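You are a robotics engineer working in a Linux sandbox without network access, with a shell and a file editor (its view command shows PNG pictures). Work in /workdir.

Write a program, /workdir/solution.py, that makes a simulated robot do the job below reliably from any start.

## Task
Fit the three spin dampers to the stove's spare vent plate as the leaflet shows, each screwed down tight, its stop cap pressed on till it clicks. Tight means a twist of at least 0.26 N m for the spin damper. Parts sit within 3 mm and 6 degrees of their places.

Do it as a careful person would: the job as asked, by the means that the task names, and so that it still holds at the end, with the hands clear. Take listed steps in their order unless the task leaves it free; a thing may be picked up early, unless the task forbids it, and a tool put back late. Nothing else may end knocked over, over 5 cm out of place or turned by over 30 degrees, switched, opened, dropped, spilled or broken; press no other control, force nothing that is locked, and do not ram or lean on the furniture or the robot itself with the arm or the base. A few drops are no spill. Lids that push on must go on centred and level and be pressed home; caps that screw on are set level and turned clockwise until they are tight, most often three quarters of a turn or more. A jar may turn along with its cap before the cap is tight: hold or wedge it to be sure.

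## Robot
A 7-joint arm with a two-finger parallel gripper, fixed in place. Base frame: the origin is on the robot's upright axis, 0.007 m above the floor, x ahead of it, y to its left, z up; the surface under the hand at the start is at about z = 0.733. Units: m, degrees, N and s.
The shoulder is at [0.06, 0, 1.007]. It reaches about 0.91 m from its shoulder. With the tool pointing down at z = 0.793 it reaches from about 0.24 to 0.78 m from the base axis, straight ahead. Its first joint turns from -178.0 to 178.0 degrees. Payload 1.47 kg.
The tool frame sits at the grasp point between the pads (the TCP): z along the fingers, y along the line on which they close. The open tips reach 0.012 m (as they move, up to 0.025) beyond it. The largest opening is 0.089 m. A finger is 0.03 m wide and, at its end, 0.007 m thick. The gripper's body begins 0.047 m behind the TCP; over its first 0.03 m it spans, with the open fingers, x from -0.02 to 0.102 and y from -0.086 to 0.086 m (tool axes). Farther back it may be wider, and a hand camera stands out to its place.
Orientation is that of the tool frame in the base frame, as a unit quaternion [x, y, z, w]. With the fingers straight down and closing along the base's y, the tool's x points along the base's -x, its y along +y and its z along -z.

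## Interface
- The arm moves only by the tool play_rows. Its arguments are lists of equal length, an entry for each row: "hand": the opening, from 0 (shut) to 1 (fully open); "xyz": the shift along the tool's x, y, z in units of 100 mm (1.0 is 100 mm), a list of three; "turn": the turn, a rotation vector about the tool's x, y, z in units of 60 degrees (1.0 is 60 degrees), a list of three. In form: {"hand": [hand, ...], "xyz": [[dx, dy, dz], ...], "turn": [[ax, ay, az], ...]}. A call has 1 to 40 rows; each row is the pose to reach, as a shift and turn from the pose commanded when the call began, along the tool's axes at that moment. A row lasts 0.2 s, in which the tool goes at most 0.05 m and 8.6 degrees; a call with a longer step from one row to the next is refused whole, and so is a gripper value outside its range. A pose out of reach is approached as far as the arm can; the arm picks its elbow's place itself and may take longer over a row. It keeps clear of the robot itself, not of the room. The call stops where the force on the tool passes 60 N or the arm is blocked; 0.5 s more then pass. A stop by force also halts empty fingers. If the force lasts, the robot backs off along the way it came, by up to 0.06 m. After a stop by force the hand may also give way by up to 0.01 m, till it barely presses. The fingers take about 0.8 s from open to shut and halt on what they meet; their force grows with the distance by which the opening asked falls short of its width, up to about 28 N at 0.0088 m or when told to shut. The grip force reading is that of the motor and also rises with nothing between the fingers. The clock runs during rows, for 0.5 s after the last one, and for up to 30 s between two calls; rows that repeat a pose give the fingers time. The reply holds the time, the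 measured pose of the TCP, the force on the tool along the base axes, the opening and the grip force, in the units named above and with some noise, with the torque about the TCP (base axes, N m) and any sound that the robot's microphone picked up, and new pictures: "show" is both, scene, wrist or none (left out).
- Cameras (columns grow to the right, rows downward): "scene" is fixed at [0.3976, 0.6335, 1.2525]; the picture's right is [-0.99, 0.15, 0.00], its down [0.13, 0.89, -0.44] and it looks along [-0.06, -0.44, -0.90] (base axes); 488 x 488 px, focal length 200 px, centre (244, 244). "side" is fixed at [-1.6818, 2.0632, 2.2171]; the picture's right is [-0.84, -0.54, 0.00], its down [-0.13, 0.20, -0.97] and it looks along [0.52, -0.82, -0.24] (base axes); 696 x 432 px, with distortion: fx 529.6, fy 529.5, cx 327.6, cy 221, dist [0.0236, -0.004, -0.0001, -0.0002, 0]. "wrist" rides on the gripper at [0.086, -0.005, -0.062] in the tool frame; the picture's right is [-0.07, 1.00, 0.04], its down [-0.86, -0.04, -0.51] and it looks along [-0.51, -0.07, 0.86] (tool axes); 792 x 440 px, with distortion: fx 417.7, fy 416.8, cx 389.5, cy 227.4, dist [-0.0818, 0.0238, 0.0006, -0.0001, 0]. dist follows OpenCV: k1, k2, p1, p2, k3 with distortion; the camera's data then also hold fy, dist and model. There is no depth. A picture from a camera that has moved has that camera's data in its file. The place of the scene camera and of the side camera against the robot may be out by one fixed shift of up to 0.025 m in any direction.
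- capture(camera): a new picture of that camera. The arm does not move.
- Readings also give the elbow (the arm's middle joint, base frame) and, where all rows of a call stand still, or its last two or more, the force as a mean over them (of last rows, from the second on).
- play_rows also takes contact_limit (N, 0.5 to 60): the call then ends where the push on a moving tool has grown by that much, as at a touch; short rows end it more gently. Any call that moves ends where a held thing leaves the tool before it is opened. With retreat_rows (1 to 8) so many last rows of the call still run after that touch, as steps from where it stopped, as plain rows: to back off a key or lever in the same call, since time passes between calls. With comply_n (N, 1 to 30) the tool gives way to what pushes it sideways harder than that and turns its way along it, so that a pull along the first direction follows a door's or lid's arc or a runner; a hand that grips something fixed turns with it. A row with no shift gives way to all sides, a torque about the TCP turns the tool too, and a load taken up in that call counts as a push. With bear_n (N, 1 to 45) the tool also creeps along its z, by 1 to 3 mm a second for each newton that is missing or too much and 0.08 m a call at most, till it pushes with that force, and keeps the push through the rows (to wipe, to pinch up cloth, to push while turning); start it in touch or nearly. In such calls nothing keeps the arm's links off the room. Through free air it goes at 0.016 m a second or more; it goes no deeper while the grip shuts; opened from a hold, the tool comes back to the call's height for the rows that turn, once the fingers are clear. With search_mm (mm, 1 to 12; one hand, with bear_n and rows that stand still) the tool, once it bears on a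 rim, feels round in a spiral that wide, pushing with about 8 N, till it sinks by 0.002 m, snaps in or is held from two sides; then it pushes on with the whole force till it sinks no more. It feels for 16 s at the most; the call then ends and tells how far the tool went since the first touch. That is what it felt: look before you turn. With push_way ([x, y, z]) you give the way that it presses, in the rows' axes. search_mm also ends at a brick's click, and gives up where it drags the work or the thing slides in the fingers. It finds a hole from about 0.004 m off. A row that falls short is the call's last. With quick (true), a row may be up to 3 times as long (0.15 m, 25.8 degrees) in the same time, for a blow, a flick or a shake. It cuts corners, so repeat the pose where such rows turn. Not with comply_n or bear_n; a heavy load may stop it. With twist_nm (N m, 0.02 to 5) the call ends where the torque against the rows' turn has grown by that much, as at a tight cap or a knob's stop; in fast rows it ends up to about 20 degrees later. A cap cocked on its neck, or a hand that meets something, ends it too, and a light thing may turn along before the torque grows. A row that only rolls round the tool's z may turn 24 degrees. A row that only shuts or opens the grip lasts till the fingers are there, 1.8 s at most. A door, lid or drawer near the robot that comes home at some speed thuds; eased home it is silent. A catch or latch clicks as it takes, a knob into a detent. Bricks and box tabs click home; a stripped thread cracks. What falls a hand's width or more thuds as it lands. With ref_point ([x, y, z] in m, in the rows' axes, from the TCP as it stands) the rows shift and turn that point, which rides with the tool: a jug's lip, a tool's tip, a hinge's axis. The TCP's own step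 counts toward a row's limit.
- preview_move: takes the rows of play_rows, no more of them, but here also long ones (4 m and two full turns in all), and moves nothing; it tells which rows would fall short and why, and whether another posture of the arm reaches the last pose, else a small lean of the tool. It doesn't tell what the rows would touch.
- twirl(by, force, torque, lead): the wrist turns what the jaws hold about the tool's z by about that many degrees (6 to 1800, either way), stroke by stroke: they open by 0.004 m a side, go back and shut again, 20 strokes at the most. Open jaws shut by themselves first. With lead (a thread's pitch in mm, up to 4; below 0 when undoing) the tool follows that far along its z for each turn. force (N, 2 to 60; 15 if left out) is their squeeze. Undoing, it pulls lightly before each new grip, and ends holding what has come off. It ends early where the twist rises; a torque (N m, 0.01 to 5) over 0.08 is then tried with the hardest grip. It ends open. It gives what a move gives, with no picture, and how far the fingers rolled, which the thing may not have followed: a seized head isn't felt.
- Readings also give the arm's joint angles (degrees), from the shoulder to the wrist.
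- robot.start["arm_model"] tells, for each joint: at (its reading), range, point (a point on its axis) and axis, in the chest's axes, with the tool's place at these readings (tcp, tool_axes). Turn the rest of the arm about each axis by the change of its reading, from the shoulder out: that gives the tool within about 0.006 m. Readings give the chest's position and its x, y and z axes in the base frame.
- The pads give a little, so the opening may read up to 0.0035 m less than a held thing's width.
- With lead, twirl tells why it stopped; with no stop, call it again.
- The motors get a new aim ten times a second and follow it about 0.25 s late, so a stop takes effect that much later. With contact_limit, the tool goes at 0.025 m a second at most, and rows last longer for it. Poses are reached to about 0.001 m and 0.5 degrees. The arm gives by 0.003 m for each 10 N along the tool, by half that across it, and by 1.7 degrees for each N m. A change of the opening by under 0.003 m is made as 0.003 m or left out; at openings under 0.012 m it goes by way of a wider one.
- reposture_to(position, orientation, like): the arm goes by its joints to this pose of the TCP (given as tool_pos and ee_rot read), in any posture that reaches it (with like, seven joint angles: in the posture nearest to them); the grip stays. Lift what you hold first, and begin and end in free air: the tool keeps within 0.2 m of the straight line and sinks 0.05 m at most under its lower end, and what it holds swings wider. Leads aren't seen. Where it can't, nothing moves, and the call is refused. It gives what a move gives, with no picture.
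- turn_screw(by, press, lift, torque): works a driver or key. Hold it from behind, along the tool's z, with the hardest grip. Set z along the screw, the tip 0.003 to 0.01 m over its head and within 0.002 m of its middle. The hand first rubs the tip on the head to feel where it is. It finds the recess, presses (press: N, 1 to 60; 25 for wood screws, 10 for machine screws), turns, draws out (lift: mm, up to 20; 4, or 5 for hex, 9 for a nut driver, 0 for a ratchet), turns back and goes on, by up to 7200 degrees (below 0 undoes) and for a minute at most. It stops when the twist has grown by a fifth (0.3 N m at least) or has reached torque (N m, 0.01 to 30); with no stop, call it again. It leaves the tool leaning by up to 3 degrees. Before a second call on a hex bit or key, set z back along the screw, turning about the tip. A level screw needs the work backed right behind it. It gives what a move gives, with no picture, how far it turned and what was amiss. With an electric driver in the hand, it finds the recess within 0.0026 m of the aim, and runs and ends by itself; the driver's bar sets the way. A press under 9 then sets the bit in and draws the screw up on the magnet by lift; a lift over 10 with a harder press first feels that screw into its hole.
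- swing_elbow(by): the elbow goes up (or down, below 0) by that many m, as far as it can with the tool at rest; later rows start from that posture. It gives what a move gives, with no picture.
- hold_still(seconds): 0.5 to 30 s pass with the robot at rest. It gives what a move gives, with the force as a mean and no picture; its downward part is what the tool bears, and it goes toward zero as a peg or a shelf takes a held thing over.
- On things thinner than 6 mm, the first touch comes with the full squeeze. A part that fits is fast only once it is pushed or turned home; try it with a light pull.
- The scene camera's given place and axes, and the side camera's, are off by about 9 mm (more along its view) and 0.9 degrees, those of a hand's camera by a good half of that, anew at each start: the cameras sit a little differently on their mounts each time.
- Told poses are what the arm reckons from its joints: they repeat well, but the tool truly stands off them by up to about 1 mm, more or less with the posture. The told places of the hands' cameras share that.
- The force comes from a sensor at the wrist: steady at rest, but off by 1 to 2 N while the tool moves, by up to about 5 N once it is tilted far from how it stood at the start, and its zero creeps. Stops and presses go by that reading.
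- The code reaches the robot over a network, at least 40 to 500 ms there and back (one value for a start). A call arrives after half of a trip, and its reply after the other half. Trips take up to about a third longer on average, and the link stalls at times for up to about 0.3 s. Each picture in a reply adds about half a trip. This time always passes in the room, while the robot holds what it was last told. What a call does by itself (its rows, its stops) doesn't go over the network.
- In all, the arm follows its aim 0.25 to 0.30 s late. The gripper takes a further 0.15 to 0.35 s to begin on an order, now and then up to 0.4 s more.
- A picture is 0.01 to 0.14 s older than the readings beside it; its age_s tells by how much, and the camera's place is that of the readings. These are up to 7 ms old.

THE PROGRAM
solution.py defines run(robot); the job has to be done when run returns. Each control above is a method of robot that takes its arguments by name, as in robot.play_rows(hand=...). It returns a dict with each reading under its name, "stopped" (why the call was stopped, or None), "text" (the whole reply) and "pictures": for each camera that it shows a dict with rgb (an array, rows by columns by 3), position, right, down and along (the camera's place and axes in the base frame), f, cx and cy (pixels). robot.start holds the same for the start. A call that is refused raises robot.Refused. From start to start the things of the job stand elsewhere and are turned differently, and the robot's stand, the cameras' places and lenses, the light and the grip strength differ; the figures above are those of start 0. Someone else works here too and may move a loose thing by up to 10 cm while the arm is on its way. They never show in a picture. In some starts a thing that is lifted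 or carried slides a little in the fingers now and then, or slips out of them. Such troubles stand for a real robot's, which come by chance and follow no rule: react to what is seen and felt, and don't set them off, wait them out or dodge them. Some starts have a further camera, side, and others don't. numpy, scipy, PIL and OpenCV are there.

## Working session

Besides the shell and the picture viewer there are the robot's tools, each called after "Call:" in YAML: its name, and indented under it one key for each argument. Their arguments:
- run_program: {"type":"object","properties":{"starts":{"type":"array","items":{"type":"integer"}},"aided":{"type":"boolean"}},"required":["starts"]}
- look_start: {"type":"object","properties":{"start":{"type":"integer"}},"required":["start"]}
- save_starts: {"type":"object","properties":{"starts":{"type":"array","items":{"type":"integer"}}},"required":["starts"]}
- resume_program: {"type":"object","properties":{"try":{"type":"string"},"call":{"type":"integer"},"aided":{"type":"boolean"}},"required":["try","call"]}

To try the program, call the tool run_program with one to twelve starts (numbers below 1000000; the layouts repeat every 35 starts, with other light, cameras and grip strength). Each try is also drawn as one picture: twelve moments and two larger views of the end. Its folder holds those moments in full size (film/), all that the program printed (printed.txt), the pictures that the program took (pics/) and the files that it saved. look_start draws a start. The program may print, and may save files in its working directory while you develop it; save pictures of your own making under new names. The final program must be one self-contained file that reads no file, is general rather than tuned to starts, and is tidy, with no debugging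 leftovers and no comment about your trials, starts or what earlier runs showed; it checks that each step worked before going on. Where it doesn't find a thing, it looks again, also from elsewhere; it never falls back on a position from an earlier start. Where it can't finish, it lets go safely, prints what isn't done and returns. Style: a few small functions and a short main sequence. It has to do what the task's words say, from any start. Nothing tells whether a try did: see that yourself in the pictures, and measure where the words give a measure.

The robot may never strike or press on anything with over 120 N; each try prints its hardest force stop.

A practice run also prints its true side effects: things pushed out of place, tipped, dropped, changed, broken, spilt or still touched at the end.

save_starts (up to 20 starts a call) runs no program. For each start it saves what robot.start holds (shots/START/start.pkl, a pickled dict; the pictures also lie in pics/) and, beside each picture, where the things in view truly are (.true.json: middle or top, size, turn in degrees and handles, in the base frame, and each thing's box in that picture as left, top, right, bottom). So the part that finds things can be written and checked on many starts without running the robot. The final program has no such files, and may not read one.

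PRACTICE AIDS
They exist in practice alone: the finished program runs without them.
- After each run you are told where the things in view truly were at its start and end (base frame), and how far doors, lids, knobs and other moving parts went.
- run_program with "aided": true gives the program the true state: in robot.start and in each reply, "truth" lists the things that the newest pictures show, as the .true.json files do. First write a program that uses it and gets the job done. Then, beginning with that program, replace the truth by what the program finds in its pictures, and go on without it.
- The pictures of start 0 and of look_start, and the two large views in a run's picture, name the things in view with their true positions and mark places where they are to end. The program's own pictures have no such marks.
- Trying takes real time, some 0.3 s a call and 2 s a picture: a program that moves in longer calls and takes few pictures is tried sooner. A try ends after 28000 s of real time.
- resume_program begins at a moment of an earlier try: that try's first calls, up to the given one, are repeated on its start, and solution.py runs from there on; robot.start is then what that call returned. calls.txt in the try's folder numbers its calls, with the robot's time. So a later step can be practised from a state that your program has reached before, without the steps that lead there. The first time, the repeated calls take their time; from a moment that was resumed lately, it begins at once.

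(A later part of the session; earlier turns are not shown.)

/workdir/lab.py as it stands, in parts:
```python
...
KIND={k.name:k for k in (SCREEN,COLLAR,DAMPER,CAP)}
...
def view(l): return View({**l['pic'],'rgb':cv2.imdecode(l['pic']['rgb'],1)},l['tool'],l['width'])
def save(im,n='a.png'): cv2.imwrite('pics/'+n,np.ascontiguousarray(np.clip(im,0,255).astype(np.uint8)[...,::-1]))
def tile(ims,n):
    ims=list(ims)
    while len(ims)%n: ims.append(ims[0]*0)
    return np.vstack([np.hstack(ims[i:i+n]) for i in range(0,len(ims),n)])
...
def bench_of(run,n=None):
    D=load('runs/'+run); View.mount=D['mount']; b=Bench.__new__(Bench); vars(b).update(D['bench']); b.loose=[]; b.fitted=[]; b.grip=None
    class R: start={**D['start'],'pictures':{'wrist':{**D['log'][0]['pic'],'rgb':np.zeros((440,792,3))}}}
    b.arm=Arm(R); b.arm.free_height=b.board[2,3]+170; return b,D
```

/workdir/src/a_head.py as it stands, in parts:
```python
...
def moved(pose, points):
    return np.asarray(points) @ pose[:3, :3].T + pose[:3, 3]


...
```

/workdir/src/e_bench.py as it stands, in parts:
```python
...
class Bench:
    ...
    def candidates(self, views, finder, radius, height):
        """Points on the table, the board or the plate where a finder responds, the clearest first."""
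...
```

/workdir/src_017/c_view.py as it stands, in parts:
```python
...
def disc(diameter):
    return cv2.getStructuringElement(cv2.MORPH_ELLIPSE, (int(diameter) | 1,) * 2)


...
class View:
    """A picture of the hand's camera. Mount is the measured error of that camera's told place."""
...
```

```bash
cd /workdir && cat src/e_bench.py
```

```text
@dataclass(eq=False)
class Part:
    kind: Kind
    pose: np.ndarray  # of its foot, with the scale in it
    agreement: float = 1.0

    @property
    def middle(self):
        return moved(self.pose, [0, 0, self.kind.height / 2])

    @property
    def solids(self):
        return [(self.pose, 0, 0, radius, 0, height) for radius, height in self.kind.body]


def distances(points, solids):
    """From each solid to each point. A solid is: pose, half length, half width, rounding, foot, top."""
    rows = []
    for pose, half_length, half_width, rounding, foot, top in solids:
        local = moved(inv(pose), points)
        beside = norm(np.maximum(abs(local[:, :2]) - [half_length, half_width], 0), axis=1) - rounding
        over = np.maximum(local[:, 2] - top, foot - local[:, 2])
        rows.append(np.hypot(np.maximum(beside, 0), np.maximum(over, 0)))
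    return np.array(rows)


# ---------------------------------------------------------------- finding things

def board_bearing(view):
    """The direction from the shoulder in which a picture shows the bluest patch within reach."""
    grid = plane_grid(shift(*SHOULDER[:2], ROUGH_TABLE_HEIGHT), 800, 800, 5)
    image, shown = view.flattened(grid)
    within_reach = abs(norm((grid - SHOULDER)[..., :2], axis=2) - 565) < 185
    blue = cv2.erode(np.where(shown & within_reach, blueness(image), -9).astype(np.float32), disc(7))
    return heading(grid[blue > blue.max() - 0.08].mean(0) - SHOULDER)


def calibrate(plate, views, reaches):
    """Fits the plate's pose and scale, and with them the camera's mount, to the vents in the pictures."""
    mount = View.mount

    def place(numbers):
        View.mount = mount @ shift(*numbers[5:8]) @ turn(*numbers[8:])
        return plate @ shift(*numbers[:3]) @ turn(z=numbers[3]) @ scaled(1 + numbers[4])

    return place(refine(vents_outline, place, [30, 30, 30, 10, 0.1, 5, 5, 5, 0.5, 0.5, 0.5], views, reaches))


def find_plate(arm):
    """Looks round from high up till the plate's vents show; gives its rough pose and that picture."""
    bearing = board_bearing(arm.look())
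    for aside in (0, 25, -25, 55, -55, 90, -90):
        facing = shift(*SHOULDER[:2], ROUGH_TABLE_HEIGHT) @ turn(z=bearing + aside)
        try:
            view = arm.look(pointing(moved(facing, [440, 0, 410]), lean=42))
        except Setback:
            continue
        grid = plane_grid(facing @ shift(600, 0, 37), 260, 500, 1.5)
        plate, strength = match_pattern(circles(*view.flattened(grid), 7, dark=True), grid, VENTS)
        if strength > 0.25:
            View.mount = np.eye(4)
            plate = calibrate(plate, [view], (4, 2))
            if agreement(vents_outline, plate, [view]) > 0.7:
                return plate, view
    raise Unfinished("the vent plate is nowhere to be seen")


def mosaic(views, grid):
    images, shown = zip(*(view.flattened(grid) for view in views))
    count = np.sum(shown, axis=0)
    return np.einsum("vijc,vij->ijc", images, shown) / np.maximum(count, 1)[..., None], count > 0


def facing_away(pose):
    """The level pose, or the same turned round, so that its y points away from the robot."""
    return pose if pose[:2, 1] @ pose[:2, 3] > 0 else pose @ turn(z=180)


def find_board(plane, views):
    """The pose of the blue board's top, which lies in the given plane, and its half sizes."""
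    grid = plane_grid(plane, 560, 240, 2)
    image, shown = mosaic(views, grid)
    level = np.percentile(blueness(image)[shown], [35, 88]) @ [0.4, 0.6]
    blue = cv2.morphologyEx(((blueness(image) > level) & shown).astype(np.uint8), cv2.MORPH_OPEN, disc(7))
    rim = max(cv2.findContours(blue, cv2.RETR_EXTERNAL, cv2.CHAIN_APPROX_NONE)[0], key=cv2.contourArea)[:, 0]
    centre, size, angle = cv2.minAreaRect(grid[rim[:, 1], rim[:, 0], :2].astype(np.float32))
    rough = facing_away(shift(*centre, plane[2, 3]) @ turn(z=angle + 90 * (size[0] < size[1])))
    half = np.array([max(size), min(size)]) / 2

    def place(numbers):
        return slid(rough, numbers) @ np.diag([*1 + numbers[3:] / half, 1, 1])

    numbers = refine(lambda eye: rectangle(*half, 0, 5, 20), place, [9, 9, 2, 9, 9], views, (8, 4, 2, 2))
    return slid(rough, numbers), half + numbers[3:] + 1


def find_table_edge(board, half, views):
    """A pose on the table's front edge, with its y pointing onto the table."""
    best = (0, board @ shift(y=-half[1] - 200))
    for angle in np.arange(-12, 12.1, 0.5):
        strip = board @ shift(0, -half[1] - 130, -BOARD_THICKNESS) @ turn(z=angle)
        image, shown = mosaic(views, plane_grid(strip, 300, 100, 2.5))
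        tone = np.log(image + 12)
        steps = np.median(norm(tone[2:] - tone[:-2], axis=2) * (shown[2:] & shown[:-2]), axis=1)
        if steps.max() > max(best[0], 0.15):
            best = (steps.max(), strip @ shift(y=2.5 * (steps.argmax() + 1) - 100))
    return best[1]


def yellowness(point, radius, views):
    image, shown = mosaic(views, plane_grid(shift(*point), radius, radius, 1))
    return -blueness(image[shown].mean(0)) if shown.any() else 0


def seen_in_all(finder, views, grid, radius):
    """A finder's response on a grid, as a mean over the pictures in which the nearest count most."""
    votes, weights = 0, 1e-9
    for view in views:
        image, shown = view.flattened(grid)
        weight = cv2.erode(shown.astype(np.uint8), disc(radius + 7)) * (400 / norm(grid - origin(view.pose), axis=2)) ** 5
        votes, weights = votes + weight * finder(image, shown, radius), weights + weight
    return votes / weights


def changes(before, after, grid):
    """For each point of a grid, the share of the pictures that look different there from before."""
    votes = count = 0
    for (old, shown), (new, still_shown) in zip(*([view.flattened(grid) for view in views] for views in (before, after))):
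        difference, shown = np.log((new + 12) / (old + 12)), shown & still_shown
        if shown.any():
            votes, count = votes + shown * (norm(difference - np.median(difference[shown], 0), axis=2) > 0.2), count + shown
    return votes / np.maximum(count, 2)


class Bench:
    """What is known of the plate, the board and the parts, and the looks that keep it up to date."""

    def __init__(self, arm):
        self.arm, self.loose, self.fitted, self.grip = arm, [], [], None
        self.plate, overview = find_plate(arm)
        self.board = facing_away(rigid(self.plate)) @ shift(0, -40, -26)
        arm.free_height = self.board[2, 3] + 185
        far = [overview, *self.close_views(moved(self.board, [0, 0, 190]))]
        self.plate = calibrate(self.plate, far, (45, 8, 4, 2))
        front = facing_away(rigid(self.plate))
        near = self.close_views(moved(front, [0, -25, 20]))
        near += [arm.look(pointing(moved(front, [0, -60, 130]), roll, lean)) for roll, lean in ((90, 25), (0, 40))]
        views = self.wide_views()
        self.plate = calibrate(self.plate, far + near + views, (30, 8, 4, 2, 2))
        if min(agreement(vents_outline, self.plate, group) for group in (far, near, views)) < 0.7:
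            raise Setback("the pictures of the plate do not agree")
        self.scale = norm(self.plate[:3, 0])
        self.board, self.board_half = find_board(facing_away(rigid(self.plate @ shift(z=-26))) @ shift(y=-50), views)
        self.table_edge = find_table_edge(self.board, self.board_half, views)
        self.grey = yellowness(origin(self.plate), 40, views)
        arm.free_height = self.board[2, 3] + 170
        self.find_parts(views)

    def wide_views(self, x=0, y=0):
        """Pictures straight down from along the board."""
        eyes = [(-290, -40), (-145, -95), (0, -40), (145, -95), (290, -40)]
        poses = [self.board @ shift(x, y) @ shift(*eye, 400) @ turn(x=180) @ inv(self.arm.camera) for eye in eyes]
        return [self.arm.look(pose) for pose in poses if self.arm.posture(pose) is not None]

    def close_views(self, point):
        """Pictures of a point from three sides; at the board's ends the camera keeps to the inside."""
        along = moved(inv(self.board), point)[0]
        views = []
        for roll in (0, -75, -150) if along > 280 else (0, 75, 150) if along < -280 else (-110, 0, 110):
            poses = (pointing(point, roll, lean) @ shift(z=-125) for lean in (*range(0, 50, 5), -10, -20))
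            pose = next((pose for pose in poses if self.arm.posture(pose) is not None), None)
            if pose is None:
                raise Setback("a place is too far off to be looked at")
            views.append(self.arm.look(pose))
        return views

    def survey(self, x=0, y=0):
        views = self.wide_views(x, y)
        if self.follow_plate(views) is None:
            grid = plane_grid(self.board @ shift(z=31 * self.scale), 500, 220, 1.5)
            rings = circles(*mosaic(views, grid), 41 * self.scale / 1.5)
            found = match_pattern(rings, grid, STUDS)[0]
            found = rigid(found) @ turn(z=180 * (found[:3, 0] @ self.plate[:3, 0] < 0)) @ scaled(self.scale)
            if self.follow_plate(views, shift(z=self.plate[2, 3] - found[2, 3]) @ found) is None:
                raise Setback("the plate is not to be seen")
        self.find_parts(views)

    def follow_plate(self, views, guess=None):
        """Takes up a small slide of the plate and gives its size; None if the plate is not there."""
        guess = self.plate if guess is None else guess
        outline = partial(plate_outline, [stud for kind, stud in self.fitted if kind is DAMPER])
        pose = slid(guess, refine(outline, lambda numbers: slid(guess, numbers), [3, 3, 2], views, (8, 4, 2, 2)))
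        if agreement(outline, pose, views) < (0.5 if outline.args[0] else 0.6):
            return None
        slide = norm(moved(pose, STUDS) - moved(self.plate, STUDS), axis=1).max()
        if slide > 0.7 and len(views) > 1:
            self.plate = pose
        return slide

    def candidates(self, views, finder, radius, height):
        """Points on the table, the board or the plate where a finder responds, the clearest first."""
        half_length, half_width = self.board_half + [150, 90]
        grids = np.array([plane_grid(self.board @ shift(0, -60, level + height), half_length, half_width, 1.5)
                          for level in (-BOARD_THICKNESS, 0, 26)])
        on_plate = (abs(moved(inv(self.plate), grids[0])[..., :2]) < [156, 48]).all(2)
        layers = np.array([seen_in_all(finder, views, grid, radius * self.scale / 1.5) for grid in grids])
        layers *= [~on_plate, ~on_plate, on_plate]
        points = np.take_along_axis(grids, layers.argmax(0)[None, ..., None], axis=0)[0]
        return [entry for entry in zip(*peaks(layers.max(0), points, int(1.4 * radius) | 1, 0.2)) if self.vacant(entry[0])]

    def find_parts(self, views):
        """Lists the loose parts that the pictures show, the surest first."""
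        self.loose = []
        for sought, finder, height in ((SCREEN, circles, 2), (DAMPER, circles, 7), (CAP, dark_spots, 6)):
            found = []
            for point, strength in self.candidates(views, finder, sought.radius, height)[:20 if sought is CAP else 5]:
                kind = COLLAR if sought is CAP and yellowness(point, 6, views) > self.grey + 0.28 else sought
                if kind is not CAP or self.vacant(point, 42):
                    part = locate(kind, self.scale, point + [0, 0, kind.height / 2 - height], views, 10, 5)
                    found.append((part.agreement + strength, part))
            for merit, part in sorted(found, key=lambda entry: -entry[0]):
                taken = sum(other.kind is part.kind for other in self.loose + self.stacked())
                if merit > 0.85 and taken < len(STUDS) and self.vacant(part.middle):
                    self.loose.append(part)

    def vacant(self, point, from_studs=10):
        """Whether a further loose part could lie here."""
        return (moved(inv(self.table_edge), point)[1] > 3
                and norm(moved(inv(self.plate), point)[:2] - STUDS[:, :2], axis=1).min() > from_studs
                and all(norm((point - part.middle)[:2]) > part.kind.radius * self.scale + 2 for part in self.loose))

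    def seat(self, kind, stud):
        return self.plate @ shift(*STUDS[stud, :2], kind.seat)

    def stacked(self):
        return [Part(kind, self.seat(kind, stud), 1) for kind, stud in self.fitted]

    def floors(self):
        return [(self.board, 2000, 2000, 0, -99, -BOARD_THICKNESS), (self.board, *self.board_half, 0, -99, 0)]

    def obstacles(self, without):
        leaflet = self.board @ shift(y=self.board_half[1] + 20) @ turn(x=-20) @ shift(y=100)
        solids = [(self.plate, 160, 50, 10, -26, -14), (self.plate, 147, 39, 10, -26, 0), (leaflet, 330, 100, 0, -99, 290)]
        for stud in (self.plate @ shift(*stud) for stud in STUDS):
            solids += [(stud, 0, 0, 6, 0, 62)] + [(stud @ turn(z=way) @ shift(y=38), 10, 0, 2.5, 0, 4) for way in range(0, 360, 30)]
        return solids + [solid for part in self.loose + self.stacked() if part is not without for solid in part.solids]
```

```bash
cd /workdir && cat src/f_plan.py src/g_act.py
```

```text
# ---------------------------------------------------------------- choosing grips

@dataclass
class Grip:
    kind: Kind
    held: np.ndarray         # the part's pose in the tool frame
    width: float
    ready: bool              # whether the part can go onto a stud as it is held
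    pitch: float             # of the tool as it sets the part down; above 0 the camera is on top
    tool: np.ndarray = None  # the tool's pose as it takes the part
    opening: float = None    # before it shuts


@lru_cache
def hand_points(opening):
    points = []
    for block in hand_blocks(opening):
        spacing = 3 if block[2][1] > 0 else 9
        box = np.array(list(product(*(np.linspace(*ends, int(np.ptp(ends) / spacing) + 2) for ends in block))))
        points.append(box[(box[..., None] == np.array(block)).any((1, 2))])
    return np.vstack(points)


def bottoms(kind, held, width, tool):
    """The heights of the lowest points of a held part and of the hand, each with a margin."""
    return moved(tool @ held, kind.rims)[:, 2].min() - 0.7, moved(tool, hand_points(round(width)))[:, 2].min() - 1.5


def awkwardness(lean):
    return abs(lean) / 6 + 1.3 * max(abs(lean) - 55, 0)


def resting_pitch(kind, held, width):
    """A cost, and the pitch of the tool that leaves a held part upright, or else on its side."""
    options = [(np.inf, 0)]
    for pitch in range(-50, 76, 5):
        tool = turn(x=180) @ turn(y=pitch)
        askew = tilt(tool @ held)
        askew = min(askew, 180 - askew) if kind is COLLAR else askew
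        if askew < kind.rights_itself or kind.small and abs(askew - 90) < 21:
            fall = max(np.subtract(*bottoms(kind, held, width, tool)), 0)
            outcome = 45 * (askew / kind.rights_itself) ** 2 if askew < kind.rights_itself else 60 + abs(askew - 90) / 2
            options += [(outcome + 4 * fall + awkwardness(pitch), pitch)] * int(fall < 5)
    return min(options)


def pinches(kind, ready):
    """Where the pads may meet a part: a cost, the tool's axes there in the part's frame, and the width."""
    plain = shift(z=kind.hold) @ turn(x=180)
    if ready:
        return [(0, plain, kind.width)]
    options = [(0, plain @ turn(y=lean), kind.width) for lean in range(5, 360, 5)]
    if kind is SCREEN:
        options += [(8, shift(z=1) @ turn(y=lean), 2 * kind.radius) for lean in range(0, 360, 5)]
    for skew, lean in product(range(0, 180, 15), range(0, 360, 45)) if kind.small else ():
        axes = shift(z=kind.height / 2) @ turn(x=skew) @ turn(y=lean)
        across = moved(inv(axes), kind.rims)[:, 1]
        options.append((15 + 15 * (skew % 90 > 0), axes @ shift(y=across.min() + np.ptp(across) / 2), np.ptp(across)))
    return options


@lru_cache
def grips(kind, scale, ready):
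    """The ways to have a part between the pads, each with a cost, the plainest first."""
    options = []
    for (extra, axes, width), aside, depth in product(pinches(kind, ready), (0, 7, -7, 11, -11, 13, -13), (4, 2.5)):
        held = shift(aside, 0, tip_depth(width * scale) - depth) @ scaled(scale) @ inv(axes)
        if distances(hand_points(round(width * scale + 4)), Part(kind, held).solids).min() > 0.8:
            cost, pitch = resting_pitch(kind, held, width * scale)
            options.append((cost + extra + abs(aside) ** 3 / 120 + 3 * (4 - depth), Grip(kind, held, width * scale, ready, pitch)))
    return sorted(options, key=lambda option: option[0])


def crowding(bench, tool, openings, solids):
    """How tight it is round the hand: 0 with room on all sides, infinite if it does not fit or reach."""
    points = moved(tool, np.vstack([hand_points(round(opening)) for opening in openings]))
    if distances(points, bench.floors()).min() < 1.2:
        return np.inf
    near = distances(points[::40], solids).min(1) < 60
    gaps = distances(points, [solid for solid, counts in zip(solids, near) if counts] + bench.floors()).min(1)
    joints = bench.arm.posture(tool) if gaps.min() > 0.8 else None
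    if joints is None or distances(bench.arm.forward(joints)[2][5:6], bench.floors() + solids).min() < 65:
        return np.inf
    return np.maximum(5 - gaps, 0).sum()


def choose_grip(bench, part):
    """The best grip that has room and lets the part go to a stud, or else be laid better; or None."""
    solids, least, best = bench.obstacles(without=part), np.inf, None
    pose = part.pose if part.kind is DAMPER else part.pose @ turn(z=heading(-part.pose[2, :2]))
    for ready in (True, False):
        for basic, grip in grips(part.kind, bench.scale, ready) if best is None else ():
            for yaw, room in product(range(0, 360, 90 if part.kind is DAMPER else 15), (14, 7)) if basic < least - 3 else ():
                tool = pose @ turn(z=yaw) @ inv(grip.held)
                cost = basic + awkwardness(slant(tool)) + abs(roll_of(tool)) / 60 + (14 - room) / 2
                if slant(tool) > (45 if ready and part.kind is not DAMPER else 70) or cost > least - 3:
                    continue
                grip = replace(grip, tool=tool, opening=grip.width + room)
                cost += crowding(bench, tool, (grip.opening, grip.width), solids)
                if (cost < least - 0.5 and crowding(bench, tool @ shift(z=-APPROACH), (grip.opening,), solids) < np.inf
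                        and (ready or choose_rest(bench, grip, without=part) is not None)):
                    least, best = cost, grip
    return best


def choose_rest(bench, grip, without=None):
    """A tool pose that sets the held part down on a free spot of the board; or None."""
    radius, solids = grip.kind.radius * bench.scale, bench.obstacles(without)
    spots = plane_grid(bench.board, *bench.board_half - radius - 10, 15).reshape(-1, 3)
    room = np.minimum(distances(spots, solids).min(0), (bench.board_half - abs(moved(inv(bench.board), spots)[:, :2])).min(1))
    costs = (abs(norm((spots - SHOULDER)[:, :2], axis=1) - 560) / 10 + norm(spots - origin(grip.tool), axis=1) / 20
             - np.minimum(room - radius, 45))
    for index, roll in product(np.argsort(costs)[:60:2], sorted(range(-150, 151, 30), key=abs)):
        tool = pointing(spots[index], roll) @ turn(y=grip.pitch)
        down = spots[index] - Part(grip.kind, tool @ grip.held).middle
        down[2] = spots[index, 2] - min(bottoms(grip.kind, grip.held, grip.width, tool))
        if room[index] > radius + 5 and crowding(bench, shift(*down) @ tool, (grip.width + 14,), solids) < 6:
            return shift(*down) @ tool
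    return None


# ---------------------------------------------------------------- taking and setting down

def measure(bench, rough):
    """Looks closely at a loose part and at its neighbours; gives the part as it truly lies."""
    views = bench.close_views(rough.middle)
    part = locate(rough.kind, bench.scale, rough.middle, views, 12 + rough.kind.radius / 3)
    if part.agreement < 0.57:
        raise Setback(f"a {rough.kind.name} is not where it seemed to be")
    bench.loose.remove(rough)
    for i, other in enumerate(bench.loose):
        if norm(other.middle - part.middle) < 45 + other.kind.radius + part.kind.radius:
            closer = locate(other.kind, bench.scale, other.middle, views, 10, 5)
            bench.loose[i] = closer if closer.agreement > 0.57 else other
    bench.loose.append(part)
    return part


def pick(bench, part, grip):
    arm, kind = bench.arm, part.kind
    arm.go(opening=grip.opening)
    view = arm.look(grip.tool @ shift(z=-APPROACH))

    def place(numbers):
        return shift(*grip.tool[:3, :2] @ numbers) @ part.pose

    slide = refine(kind.outline, place, [2, 2], [view], (6, 3, 2))
    if norm(slide) > 2.5 or agreement(kind.outline, place(slide), [view]) < 0.4:
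        raise Setback(f"the {kind.name} has been moved")
    arm.move(grip.tool @ shift(z=-18), step=5, contact_limit=6)
    arm.move(grip.tool, step=2, contact_limit=6)
    arm.go(opening=0)
    if not (arm.holds(grip.width) if grip.ready else arm.width > 6):
        arm.go(opening=grip.opening)
        raise Setback(f"the fingers did not get the {kind.name}")
    bench.grip = grip
    bench.loose.remove(part)
    arm.move(arm.over(arm.pose, arm.pose[2, 3] + 35), step=6)


def let_go(bench):
    """Opens the fingers a little and draws them back."""
    arm, bench.grip = bench.arm, None
    arm.go(opening=arm.width + 9)
    arm.move(arm.pose @ shift(z=-30), step=6)


def set_down(bench):
    """Puts the part in the hand on a free spot of the board, and notes where it should now lie."""
    arm, grip = bench.arm, bench.grip
    rest = choose_rest(bench, grip)
    rest = grip.tool if rest is None else rest
    arm.travel(shift(z=20) @ rest)
    arm.go(rest, step=1.5, contact_limit=4)
    bench.loose.insert(0, Part(grip.kind, arm.pose @ grip.held))
    let_go(bench)


def fetch(bench, rough):
    """Ends with the part held upright from above; one that cannot be taken so is first laid better."""
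    for _ in range(5):
        part = measure(bench, rough)
        grip = choose_grip(bench, part)
        if grip is None:
            raise Setback("no room")
        pick(bench, part, grip)
        if grip.ready:
            return
        set_down(bench)
        rough = bench.loose[0]
    raise Setback(f"the {rough.kind.name} will not stand upright")


# ---------------------------------------------------------------- fitting

def over_stud(bench, stud, held):
    """The tool's pose when the held part's foot is on the stud's top, with the camera to the side."""
    top = moved(bench.plate, STUDS[stud] + [0, 0, STUD_HEIGHT])
    tool = pointing(top, 75 if moved(inv(bench.board), top)[0] < 0 else -75)
    return tool @ shift(*-origin(held))


def thread_on(bench, stud):
    """Slides the part in the hand down a stud as far as it goes freely, and lets go of it."""
    arm, kind = bench.arm, bench.grip.kind
    entry = over_stud(bench, stud, bench.grip.held)
    view = arm.look(shift(z=15) @ entry)
    view.hide(moved(arm.measured @ bench.grip.held, circle(kind.radius + 4, kind.height / 3)[:, 0]))
    slide = bench.follow_plate([view])
    if slide is None or slide > 5:
        raise Setback("the plate has been moved")
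    arm.clicks = 0
    way = (STUD_HEIGHT - FREE_SEAT.get(kind, kind.seat)) * bench.scale
    for _ in range(3):
        for depth, step in ((min(22, way - 4), 1.5), (way - 6, 4), (way - 0.5, 1.5)):
            left = arm.pose[2, 3] - entry[2, 3] + depth
            if left > 1 and not arm.go(shift(z=-left) @ arm.pose, step=step, contact_limit=4):
                break
        if entry[2, 3] - arm.measured[2, 3] > way - min(7, way / 2):
            return let_go(bench)
        arm.go(rest=3, bear_n=6, search_mm=4)
    raise Setback(f"the {kind.name} does not go onto the stud")


def seen_on(bench, kind, stud):
    """The part of this kind that sits on the stud, at its place or on its way there; else None."""
    seat = bench.seat(kind, stud)
    views = bench.close_views(moved(seat, [0, 0, kind.height / 2]))
    bench.follow_plate(views)
    lifts = np.arange(0, FREE_SEAT.get(kind, kind.seat) - kind.seat + 1, 2)
    guesses = [bench.seat(kind, stud) @ shift(z=lift) @ turn(z=spin) for lift in lifts for spin in kind.spins]
    part = max((settle(kind, guess, views) for guess in guesses), key=lambda part: part.agreement)
    off = moved(inv(bench.seat(kind, stud)), part.middle) - [0, 0, kind.height / 2]
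    sits = part.agreement > 0.45 and norm(off[:2]) < 2 and -2.5 < off[2] < lifts[-1] + 4 and tilt(part.pose) < 8
    return part if sits else None


def twist(arm, readings=3):
    return np.mean([arm.call(arm.robot.hold_still, seconds=0.5)["ft_torque"][2] for _ in range(readings)])


def tighten(arm, slack):
    """Turns on in small steps, and tells whether the twist came up to tight."""
    felt = []
    while len(felt) < 15 or len(felt) < 90 and np.mean(felt[-10:]) > 0.07:
        arm.go(arm.pose @ turn(z=0.8))
        felt.append(arm.reply["ft_torque"][2] - slack)
        if felt[-1] > TIGHT and twist(arm) - slack > TIGHT:
            return True
    return False


def screw_down(bench, damper, stud):
    """Turns the damper clockwise by its wings, stroke by stroke, till it is tight on the collar."""
    arm, width = bench.arm, DAMPER.width * bench.scale
    sink = LEAD * bench.scale / 360
    height, home = damper.pose[2, 3], bench.seat(DAMPER, stud)[2, 3]
    axis = origin(bench.seat(DAMPER, stud))[:2]
    over_foot = 22 * bench.scale + tip_depth(width)

    def hand(roll, foot):
        return pointing(np.r_[axis, foot + over_foot], roll)

    roll = (heading(hand(0, 0)[:3, 0]) - heading(damper.pose[:3, 0]) + 160) % 90 - 160
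    arm.go(opening=width + 14)
    arm.travel(hand(roll, height + 25))
    arm.move(hand(roll, height), step=3, contact_limit=6)
    snug = False
    for _ in range(24):
        slack = twist(arm, 6) if snug else 0
        arm.go(opening=0)
        if not arm.holds(width):
            raise Setback("the fingers did not get the damper's wings")
        if snug and tighten(arm, slack):
            return let_go(bench)
        snug = False
        while not snug and roll_of(arm.pose) < 150:
            target = min(roll_of(arm.pose) + 110, 160)
            snug = not arm.go(hand(target, height - (target - roll) * sink - 1),
                              swing=3 if height - home < 2 else 5, twist_nm=0.1)
        reached = roll_of(arm.measured)
        height = max(height - (reached - roll) * sink, home)
        roll = (reached + 160) % 90 - 160
        arm.go(opening=width + 14)
        for back in ((reached + roll) / 2, roll):
            arm.move(hand(back, height), swing=8)
    raise Setback("the damper does not come tight")


def press_cap(bench, stud):
    """Presses the cap with the shut finger tips, harder and harder, till it clicks."""
    arm = bench.arm
    top = moved(bench.seat(CAP, stud), [0, 0, CAP.height])
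    arm.go(opening=0)
    arm.travel(pointing(top) @ shift(z=-tip_depth(0) - 12))
    arm.go(shift(z=-14) @ arm.pose, step=1, contact_limit=3)
    for force in (8, 12, 16, 21, 26, 32, 38, 45):
        if not arm.clicks:
            arm.go(rest=8, bear_n=force, comply_n=2)
    arm.move(shift(z=35) @ arm.pose, step=5)
    arm.go(opening=WIDEST)
    if not arm.clicks:
        raise Setback("the stop cap did not click")


def recover(bench):
    """After a setback: puts down what the hand holds and leaves it open in free air."""
    arm = bench.arm
    try:
        if bench.grip and arm.holds(bench.grip.width):
            arm.rise()
            set_down(bench)
    except Setback:
        pass
    bench.grip = None
    arm.go(opening=max(arm.width + 9, 28))
    arm.go(arm.over(arm.pose, arm.free_height))
    arm.go(opening=WIDEST)


def fit(bench, kind, stud):
    """Brings a part of this kind onto the stud, fastens it if it needs that, and sees that it sits."""
    threaded = False
    for attempt in range(ATTEMPTS):
        try:
            if attempt:
                bench.survey(*((0, 0), (60, -40), (-60, 40))[(attempt - 1) % 3])
            part = seen_on(bench, kind, stud) if threaded else None
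            if part is None:
                stock = sorted((part for part in bench.loose if part.kind is kind), key=lambda part: tilt(part.pose) > 30)
                if not stock:
                    raise Setback(f"no loose {kind.name} is to be seen")
                fetch(bench, stock[attempt % len(stock)])
                threaded = True
                thread_on(bench, stud)
                part = seen_on(bench, kind, stud)
            if part is None:
                raise Setback(f"the {kind.name} does not sit on its stud")
            if kind is DAMPER:
                screw_down(bench, part, stud)
                seen_on(bench, kind, stud)
            if kind is CAP:
                press_cap(bench, stud)
                seen_on(bench, kind, stud)
            return bench.fitted.append((kind, stud))
        except Setback as setback:
            reason = str(setback)
            recover(bench)
    raise Unfinished(reason)


def run(robot):
    arm = Arm(robot)
    try:
        bench = Bench(arm)
        for kind, stud in product((SCREEN, COLLAR, DAMPER, CAP), range(len(STUDS))):
            fit(bench, kind, stud)
        arm.rise(arm.free_height + 80)
    except (Setback, Unfinished) as reason:
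        print("Not finished:", reason)
```

```bash
cd /workdir && cat src/x_debug.py src/x_drop.py lab.py lg.py ed.py
```

```text
# ================================================================ DEBUG TAIL
import pickle, traceback, sys
np.set_printoptions(suppress=True, precision=1, linewidth=250)
_LOG = open('log.txt', 'w'); _PICS = []; _S = dict(depth=0, t=0, n=0, truth=[], setbacks=[])
def _log(*a): print('%4d %4d' % (_S['n'], _S['t']) + ' ' * _S['depth'], *a, file=_LOG, flush=True)
def _d(x):
    if isinstance(x, Part):
        t = [t for t in _S['truth'] if t['name'] == x.kind.name and norm(np.multiply(t['centre'], 1000) - x.middle) < 15]
        return '%s@%s t%.0f q%.2f' % (x.kind.name.split()[1], x.middle, tilt(x.pose), x.agreement) + (' err%s tt%d' % (x.middle - np.multiply(t[0]['centre'], 1000), t[0]['tilt']) if t else '')
    if isinstance(x, Grip): return 'grip lean%.0f slant%.0f roll%.0f mid%s w%.0f open%.0f pitch%d' % (slant(x.held), slant(x.tool), roll_of(x.tool), Part(x.kind, x.held).middle, x.width, x.opening, x.pitch)
    if isinstance(x, Kind): return x.name
    if isinstance(x, (float, np.floating)): return '%.3f' % x
    if isinstance(x, (int, bool, str, type(None))): return str(x)
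    return ''
def _wrap(owner, name, enter=True, callers=None):
    space = owner if isinstance(owner, dict) else None
    f = space[name] if space else getattr(owner, name)
    def g(*a, **k):
        if callers and sys._getframe(1).f_code.co_name not in callers: return f(*a, **k)
        if enter: _log('>' + name, *[_d(x) for x in a])
        _S['depth'] += 1
        try: r = f(*a, **k)
        except Setback as e:
            if not hasattr(e, 'seen'): e.seen = 1; _log('!!SETBACK', name, e); _S['setbacks'].append(str(e)[:34])
            raise
        finally: _S['depth'] -= 1
        if r is not None or name in ('seen_on', 'follow_plate'): _log('<' + name, _d(r) or (r if isinstance(r, np.ndarray) and r.ndim == 1 else ''))
        if name == 'find_parts':
            _S['bench'] = a[0]
            _log('  plate', origin(a[0].plate), 's %.3f' % a[0].scale, 'mount', origin(View.mount), [(t['centre'], t['yaw']) for t in _S['truth'] if t['name'] == 'vent plate'])
            for p in a[0].loose: _log('  .', _d(p))
        return r
    if space: space[name] = g
    else: setattr(owner, name, g)
for _n in 'fit measure pick set_down thread_on seen_on screw_down tighten press_cap recover'.split():
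    if _n in globals(): _wrap(globals(), _n)
for _n in 'choose_grip twist in_hand'.split():
    if _n in globals(): _wrap(globals(), _n, False)
_wrap(globals(), 'agreement', False, ('pick', 'follow_plate', '__init__', 'find_plate', 'in_hand'))
_wrap(globals(), 'refine', False, ('pick', 'follow_plate', 'in_hand'))
_wrap(globals(), 'locate', False, ('measure',))
for _n in ('survey', 'find_parts', 'follow_plate'): _wrap(Bench, _n, _n == 'survey')
def max(*a, **k):
    import builtins
    r = builtins.max(*a, **k)
    if isinstance(r, Part) and sys._getframe(1).f_code.co_name == 'seen_on': _log('best', _d(r))
    return r
class _Robot:
    def __init__(s, r): s.r = r; s.start = r.start; s.Refused = r.Refused; s.last = r.start
    def __getattr__(s, name):
        def g(**k):
            r = getattr(s.r, name)(**k); _S['n'] += 1; _S['t'] = r.get('time_s', _S['t'])
            if name == 'capture':
                _S['truth'] = r.get('truth', []); pic = {a: b for a, b in r['pictures']['wrist'].items() if a != 'rgb'}
                pic['rgb'] = cv2.imencode('.jpg', r['pictures']['wrist']['rgb'], [cv2.IMWRITE_JPEG_QUALITY, 97, cv2.IMWRITE_JPEG_SAMPLING_FACTOR, cv2.IMWRITE_JPEG_SAMPLING_FACTOR_444])[1]
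                b = _S.get('bench'); gr = getattr(b, 'grip', None)
                _PICS.append(dict(n=_S['n'], tag=[f.name for f in traceback.extract_stack()[-12:] if f.name not in ('g', 'look', '<listcomp>')][-3:], pic=pic, width=s.last['width'] * 1000, truth=_S['truth'],
                    tool=frame(1000 * np.array(s.last['tool_pos']), Rotation.from_quat(s.last['ee_rot'])), plate=b and b.plate, held=gr and (gr.kind.name, gr.held)))
                return r
            s.last = r; opt = {a: b for a, b in k.items() if a not in ('hand', 'xyz', 'turn', 'position', 'orientation', 'like', 'seconds')}
            extra = [l[:200] for l in r['text'].split('\n') if not l.startswith(('time', 'tool_pos', 'ee_rot', 'wrist_f', 'ft_t', 'width', 'gripper_f', 'joint', 'elbow', 'chest', 'truth', 'mean f', 'picture'))]
            if name != 'hold_still':
                _log('~', name[:4], opt or '', 1000 * np.array(r['tool_pos']), 'j7 %.0f' % r['joint angles'][6], 'F', np.array(r['wrist_force']), 'Tz', r['ft_torque'][2], 'w %.1f' % (r['width'] * 1000), *extra)
            return r
        return g
_run = run
def run(robot):
    try: _run(_Robot(robot))
    except Exception: _log(traceback.format_exc()); print('CRASH', traceback.format_exc()[-250:])
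    b = _S.get('bench'); print('fitted', b and len(b.fitted), _S['setbacks'][:6])
    pickle.dump(dict(log=_PICS, mount=View.mount, start={k: v for k, v in robot.start.items() if k != 'pictures'},
                     bench=b and {k: v for k, v in vars(b).items() if k in ('plate', 'scale', 'board', 'board_half', 'table_edge', 'grey')}), open('data.pkl', 'wb'))


def _run(robot):
    arm = Arm(robot); bench = Bench(arm); rng = np.random.default_rng(int(bench.plate[0, 3] * 100))
    bench.wide_views()
    for kind, stud in product((SCREEN, DAMPER, CAP), range(3)):
        try:
            rough = [p for p in bench.loose if p.kind is kind][0]
            for again in range(3):
                fetch(bench, rough)
                top = over_stud(bench, stud, bench.grip.held); off = turn(z=rng.uniform(0, 360))[:3, 0] * rng.choice([2, 5, 12, 30, 45])
                pose = shift(*off) @ top; pose[2, 3] = arm.free_height + 10
                arm.travel(pose); arm.go(opening=WIDEST); bench.grip = None
                n = len(_PICS); bench.wide_views()
                known = [p.middle for p in bench.loose] + _S.setdefault('left', [])
                T = [t for l in _PICS[n:] for t in l['truth'] if t['name'] == kind.name and min(norm(np.multiply(t['centre'], 1000) - m) for m in known + [0]) > 8]
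                _log('DROP', kind.name, off, T[:1])
                if not T: break
                c = np.multiply(T[0]['centre'], 1000); bench.close_views(c); _PICS[-1]['dropped'] = T[0]
                if T[0]['tilt'] > 22 or again == 2 or not bench.vacant(c, 12): _S['left'].append(c); break
                rough = Part(kind, shift(*c) @ scaled(bench.scale) @ shift(z=-kind.height / 2)); bench.loose.append(rough)
        except Setback: recover(bench)
import pickle,time,glob,os
exec(''.join(open(f).read() for f in sorted(glob.glob('src/[a-w]_*.py'))))
np.set_printoptions(suppress=True,precision=1,linewidth=200)
SETS=sorted(glob.glob('runs/01[34]_start*'),key=lambda p:int(p.split('start')[1]))
KIND={k.name:k for k in (SCREEN,COLLAR,DAMPER,CAP)}
def load(p): return pickle.load(open(p+'/data.pkl','rb'))
def view(l): return View({**l['pic'],'rgb':cv2.imdecode(l['pic']['rgb'],1)},l['tool'],l['width'])
def save(im,n='a.png'): cv2.imwrite('pics/'+n,np.ascontiguousarray(np.clip(im,0,255).astype(np.uint8)[...,::-1]))
def tile(ims,n):
    ims=list(ims)
    while len(ims)%n: ims.append(ims[0]*0)
    return np.vstack([np.hstack(ims[i:i+n]) for i in range(0,len(ims),n)])
def crop(v,point,mm,marks=None,size=200,text=''):
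    c=v.project(point); k=size/(mm*v.lens['f']/norm(origin(v.pose)-point))
    im=cv2.warpAffine((255*(v.image/255)**.7).astype(np.uint8),np.c_[np.eye(2)*k,size/2-c*k],(size,size),flags=cv2.INTER_CUBIC)
    if marks is not None:
        for u in (v.project(marks[:,0])-c)*k+size/2: cv2.circle(im,tuple(map(int,np.round(u*4))),4,(255,0,0),-1,cv2.LINE_AA,2)
    cv2.putText(im,text,(2,12),0,.4,(255,255,0),1); return im
def S(s): return np.diag([s,s,s,1])
def thing(T,n): return [t for t in T if t['name']==n]
def cal(p):
    plate,s,View.mount=pickle.load(open(p+'/cal.pkl','rb')); return plate,s
def pics(run,a,b):
    D=load('runs/'+run); View.mount=D['mount']; return [l for l in D['log'] if a<=l['n']<=b]
def bench_of(run,n=None):
    D=load('runs/'+run); View.mount=D['mount']; b=Bench.__new__(Bench); vars(b).update(D['bench']); b.loose=[]; b.fitted=[]; b.grip=None
    class R: start={**D['start'],'pictures':{'wrist':{**D['log'][0]['pic'],'rgb':np.zeros((440,792,3))}}}
    b.arm=Arm(R); b.arm.free_height=b.board[2,3]+170; return b,D
import sys,re,glob
# usage: lg.py RUN [START [from to]]
run=sys.argv[1]
if len(sys.argv)>3:
    a,b=int(sys.argv[3]),int(sys.argv[4])
    for l in open(f'runs/{run}_start{sys.argv[2]}/log.txt'):
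        w=l.split()
        if w and w[0].isdigit() and a<=int(w[0])<=b and not (len(sys.argv)>5 and '~' in l and not re.search('stopped|heard|bear|short',l)):
            print(w[0],re.sub(r'\s+',' ',' '.join(w[2:])).replace('~ play','~').replace("'contact_limit'",'cl').replace('the force on the tool changed by as much as was asked','FORCE').replace('[ ','[').replace(' ]',']')[:170].split('; the commanded')[0])
else:
    for p in sorted(glob.glob(f'runs/{run}_start'+(sys.argv[2] if len(sys.argv)>2 else '*')),key=lambda p:int(p.split('start')[1])):
        o=[]
        for l in open(p+'/log.txt'):
            w=l.split()
            if 'SETBACK' in l: o.append(w[0]+' !'+' '.join(w[4:])[:44].replace('the ',''))
            elif '<choose_grip' in l and 'lean0' not in l: o.append(w[0]+' '+w[4])
            elif 'search_mm' in l: o.append(w[0]+' search')
            elif 'heard' in l and 'snap' not in l: o.append(w[0]+' '+l.split('heard:')[1].strip()[:20])
            elif 'Traceback' in l: o.append('CRASH')
        print(p.split('_')[1],'; '.join(o))
def sub(f,a,b):
    import glob
    f=glob.glob('/workdir/src/'+f+'_*.py')[0] if len(f)==1 else f
    s=open(f).read(); assert s.count(a)==1,(f,a,s.count(a)); open(f,'w').write(s.replace(a,b))
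```

```bash
cd /workdir
cp -r src src_018; cat > t_drop.py <<'E'
exec(open('lab.py').read())
from copy import copy
def changed(old,new):
    v=copy(new); d=np.log((new.image+12)/(old.image+12)); d=norm(d-np.median(d,(0,1)),axis=2)
    v.image=cv2.morphologyEx((d>0.2).astype(np.float32),cv2.MORPH_OPEN,disc(3)); return v
def blobs(image,shown,radius): return cv2.GaussianBlur(image*shown,(0,0),0.6*radius)
ims=[]
for run in ('018_start2','018_start24','018_start26'):
    b,D=bench_of(run); L=D['log']
    wide=[i for i,l in enumerate(L) if l['tag'][-1]=='wide_views']
    groups=[]
    for i in wide:
        if groups and groups[-1][-1]==i-1 and len(groups[-1])<5: groups[-1].append(i)
        else: groups.append([i])
    for g0,g1 in zip(groups[1:],groups[2:]):
        j=g1[-1]+3
        if j>=len(L) or 'dropped' not in L[j]: continue
        T=L[j]['dropped']; kind=KIND[T['name']]; c=np.multiply(T['centre'],1000)
        vs=[changed(view(L[a]),view(L[k])) for a,k in zip(g0,g1)]
        C=b.candidates(vs,blobs,kind.radius,kind.height/2)[:4]
        print(run[4:],L[j]['n'],kind.name,'tilt',T['tilt'],moved(inv(b.board),c),[(np.round(p-c).astype(int).tolist(),round(float(s),2)) for p,s in C])
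        ims.append(cv2.resize(np.dstack([vs[2].image*255]*3),None,fx=.4,fy=.4,interpolation=cv2.INTER_AREA))
save(tile(ims[:20],4))
E
time python t_drop.py
```

```text
start2 104 spark screen tilt 0 [232.9  40.3   5.9] [([80, -121, -12], 0.8), ([41, 61, -12], 0.79)]
start2 142 spark screen tilt 0 [78.8 60.  38.9] [([96, -114, -45], 0.88), ([-1, -3, -7], 0.64)]
start2 180 spark screen tilt 0 [114.1  36.4  32.9] [([-8, 40, -1], 0.6), ([-214, 262, -39], 0.22), ([-148, 182, -1], 0.21), ([-393, 170, -39], 0.2)]
start2 220 spark screen tilt 180 [ 90.8 -52.7   5.9] [([1, -5, -12], 0.9), ([117, -212, -12], 0.74)]
start2 260 spin damper tilt 0 [-111.9   37.2   60.9] [([-73, 81, -56], 0.87)]
start2 298 spin damper tilt 45 [86.7 58.3 70.9] [([-317, 288, -66], 0.86)]
start2 336 spin damper tilt 180 [-52.2 135.5   5.9] [([13, -12, 11], 0.86), ([-338, -28, -1], 0.78)]
start2 376 stop cap tilt 90 [-151.5  -64.1    7.9] [([1, -3, -11], 1.0), ([58, -115, -11], 0.97), ([281, -107, 27], 0.53), ([215, 61, 1], 0.5)]
start2 415 stop cap tilt 88 [501.9 -21.9  -3.1] [([2, -1, 0], 1.0), ([-344, 274, 12], 0.96), ([-252, 520, 12], 0.36), ([-368, 337, 12], 0.36)]
start2 455 stop cap tilt 88 [-23.8  45.7  35.9] [([-93, -157, -39], 0.99), ([-5, -4, -1], 0.92), ([-334, 179, -39], 0.67), ([52, 79, -27], 0.54)]
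start24 82 spark screen tilt 0 [-71.8 -49.4   5.4] [([1, 0, -11], 0.79), ([255, -180, -11], 0.78)]
start24 118 spark screen tilt 0 [-46.8 -61.4   5.4] [([-5, 30, -11], 0.63), ([18, 158, 0], 0.29), ([-161, 262, -11], 0.25), ([-145, 89, 0], 0.21)]
start24 173 spark screen tilt 0 [-46.1 -62.    5.4] [([111, -155, -11], 0.79), ([325, -270, -11], 0.79)]
start24 209 spark screen tilt 0 [75.4 29.5 36.4] [([-146, 38, -42], 0.78), ([15, -9, -5], 0.58)]
start24 245 spark screen tilt 8 [80.5 76.4 36.4] [([-11, -25, -5], 0.65), ([-133, 137, -5], 0.25)]
start24 283 spark screen tilt 180 [ 80.  -44.1   5.4] [([2, -4, -11], 0.91), ([71, -204, -11], 0.82), ([-73, 254, 0], 0.29), ([106, 30, 26], 0.22)]
start24 336 spin damper tilt 180 [218.5 -41.   16.4] [([6, -12, -11], 0.97), ([-316, 443, -11], 0.9), ([-198, 385, -11], 0.87)]
start24 374 spin damper tilt 180 [ 64.4 151.3   4.4] [([4, -20, 12], 0.95), ([-369, 32, 1], 0.84), ([-158, -190, 1], 0.2)]
start24 412 stop cap tilt 135 [-114.3   32.4   34.4] [([-3, -168, -37], 1.0), ([3, -10, 0], 0.98), ([-115, 229, -26], 0.54), ([231, -155, -37], 0.54)]
start24 450 stop cap tilt 95 [ 56.7 156.1  15.4] [([-163, -184, -18], 1.0), ([-104, -133, -7], 0.59), ([-318, 285, -7], 0.58), ([-207, -135, -18], 0.55)]
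start26 85 spark screen tilt 10 [ -88.  -141.6    0.3] [([1, -4, -6], 0.83), ([164, -343, -6], 0.8), ([59, -434, -6], 0.23)]
start26 135 spark screen tilt 0 [197.3 -54.9   6.3] [([0, -2, -12], 0.79), ([4, -140, -12], 0.78), ([151, 53, -1], 0.34), ([148, 177, 25], 0.3)]
start26 173 spark screen tilt 5 [212.5 -35.4   9.3] [([10, -10, -15], 0.62)]
start26 211 spark screen tilt 0 [158.1 -76.6   6.3] [([34, -54, -12], 0.87), ([168, 140, 25], 0.31), ([174, 247, 25], 0.3), ([148, 31, 25], 0.28)]
start26 251 spark screen tilt 0 [33.4 66.5 39.3] [([-21, -299, -45], 0.8), ([3, 2, -8], 0.65), ([18, 131, -8], 0.23), ([41, 275, -45], 0.22)]
start26 289 spark screen tilt 167 [ -2.6 -76.4   8.3] [([3, -3, -14], 0.87), ([141, -47, 23], 0.65), ([146, 92, 23], 0.21)]
start26 329 spin damper tilt 0 [-180.6 -106.    18.3] [([37, -72, -13], 0.91), ([164, 45, -13], 0.88), ([168, -317, -13], 0.24), ([146, -180, 24], 0.22)]
start26 369 spin damper tilt 180 [-123.7  -59.5   18.3] [([78, 220, -13], 0.85), ([99, -257, 24], 0.68)]
start26 426 stop cap tilt 0 [-52.5 -80.    9.3] [([-71, -183, -12], 1.0), ([94, 46, 25], 0.98), ([-25, -92, -1], 0.48), ([179, -86, -12], 0.44)]
real	0m9.995s
user	0m10.018s
sys	0m0.465s
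```

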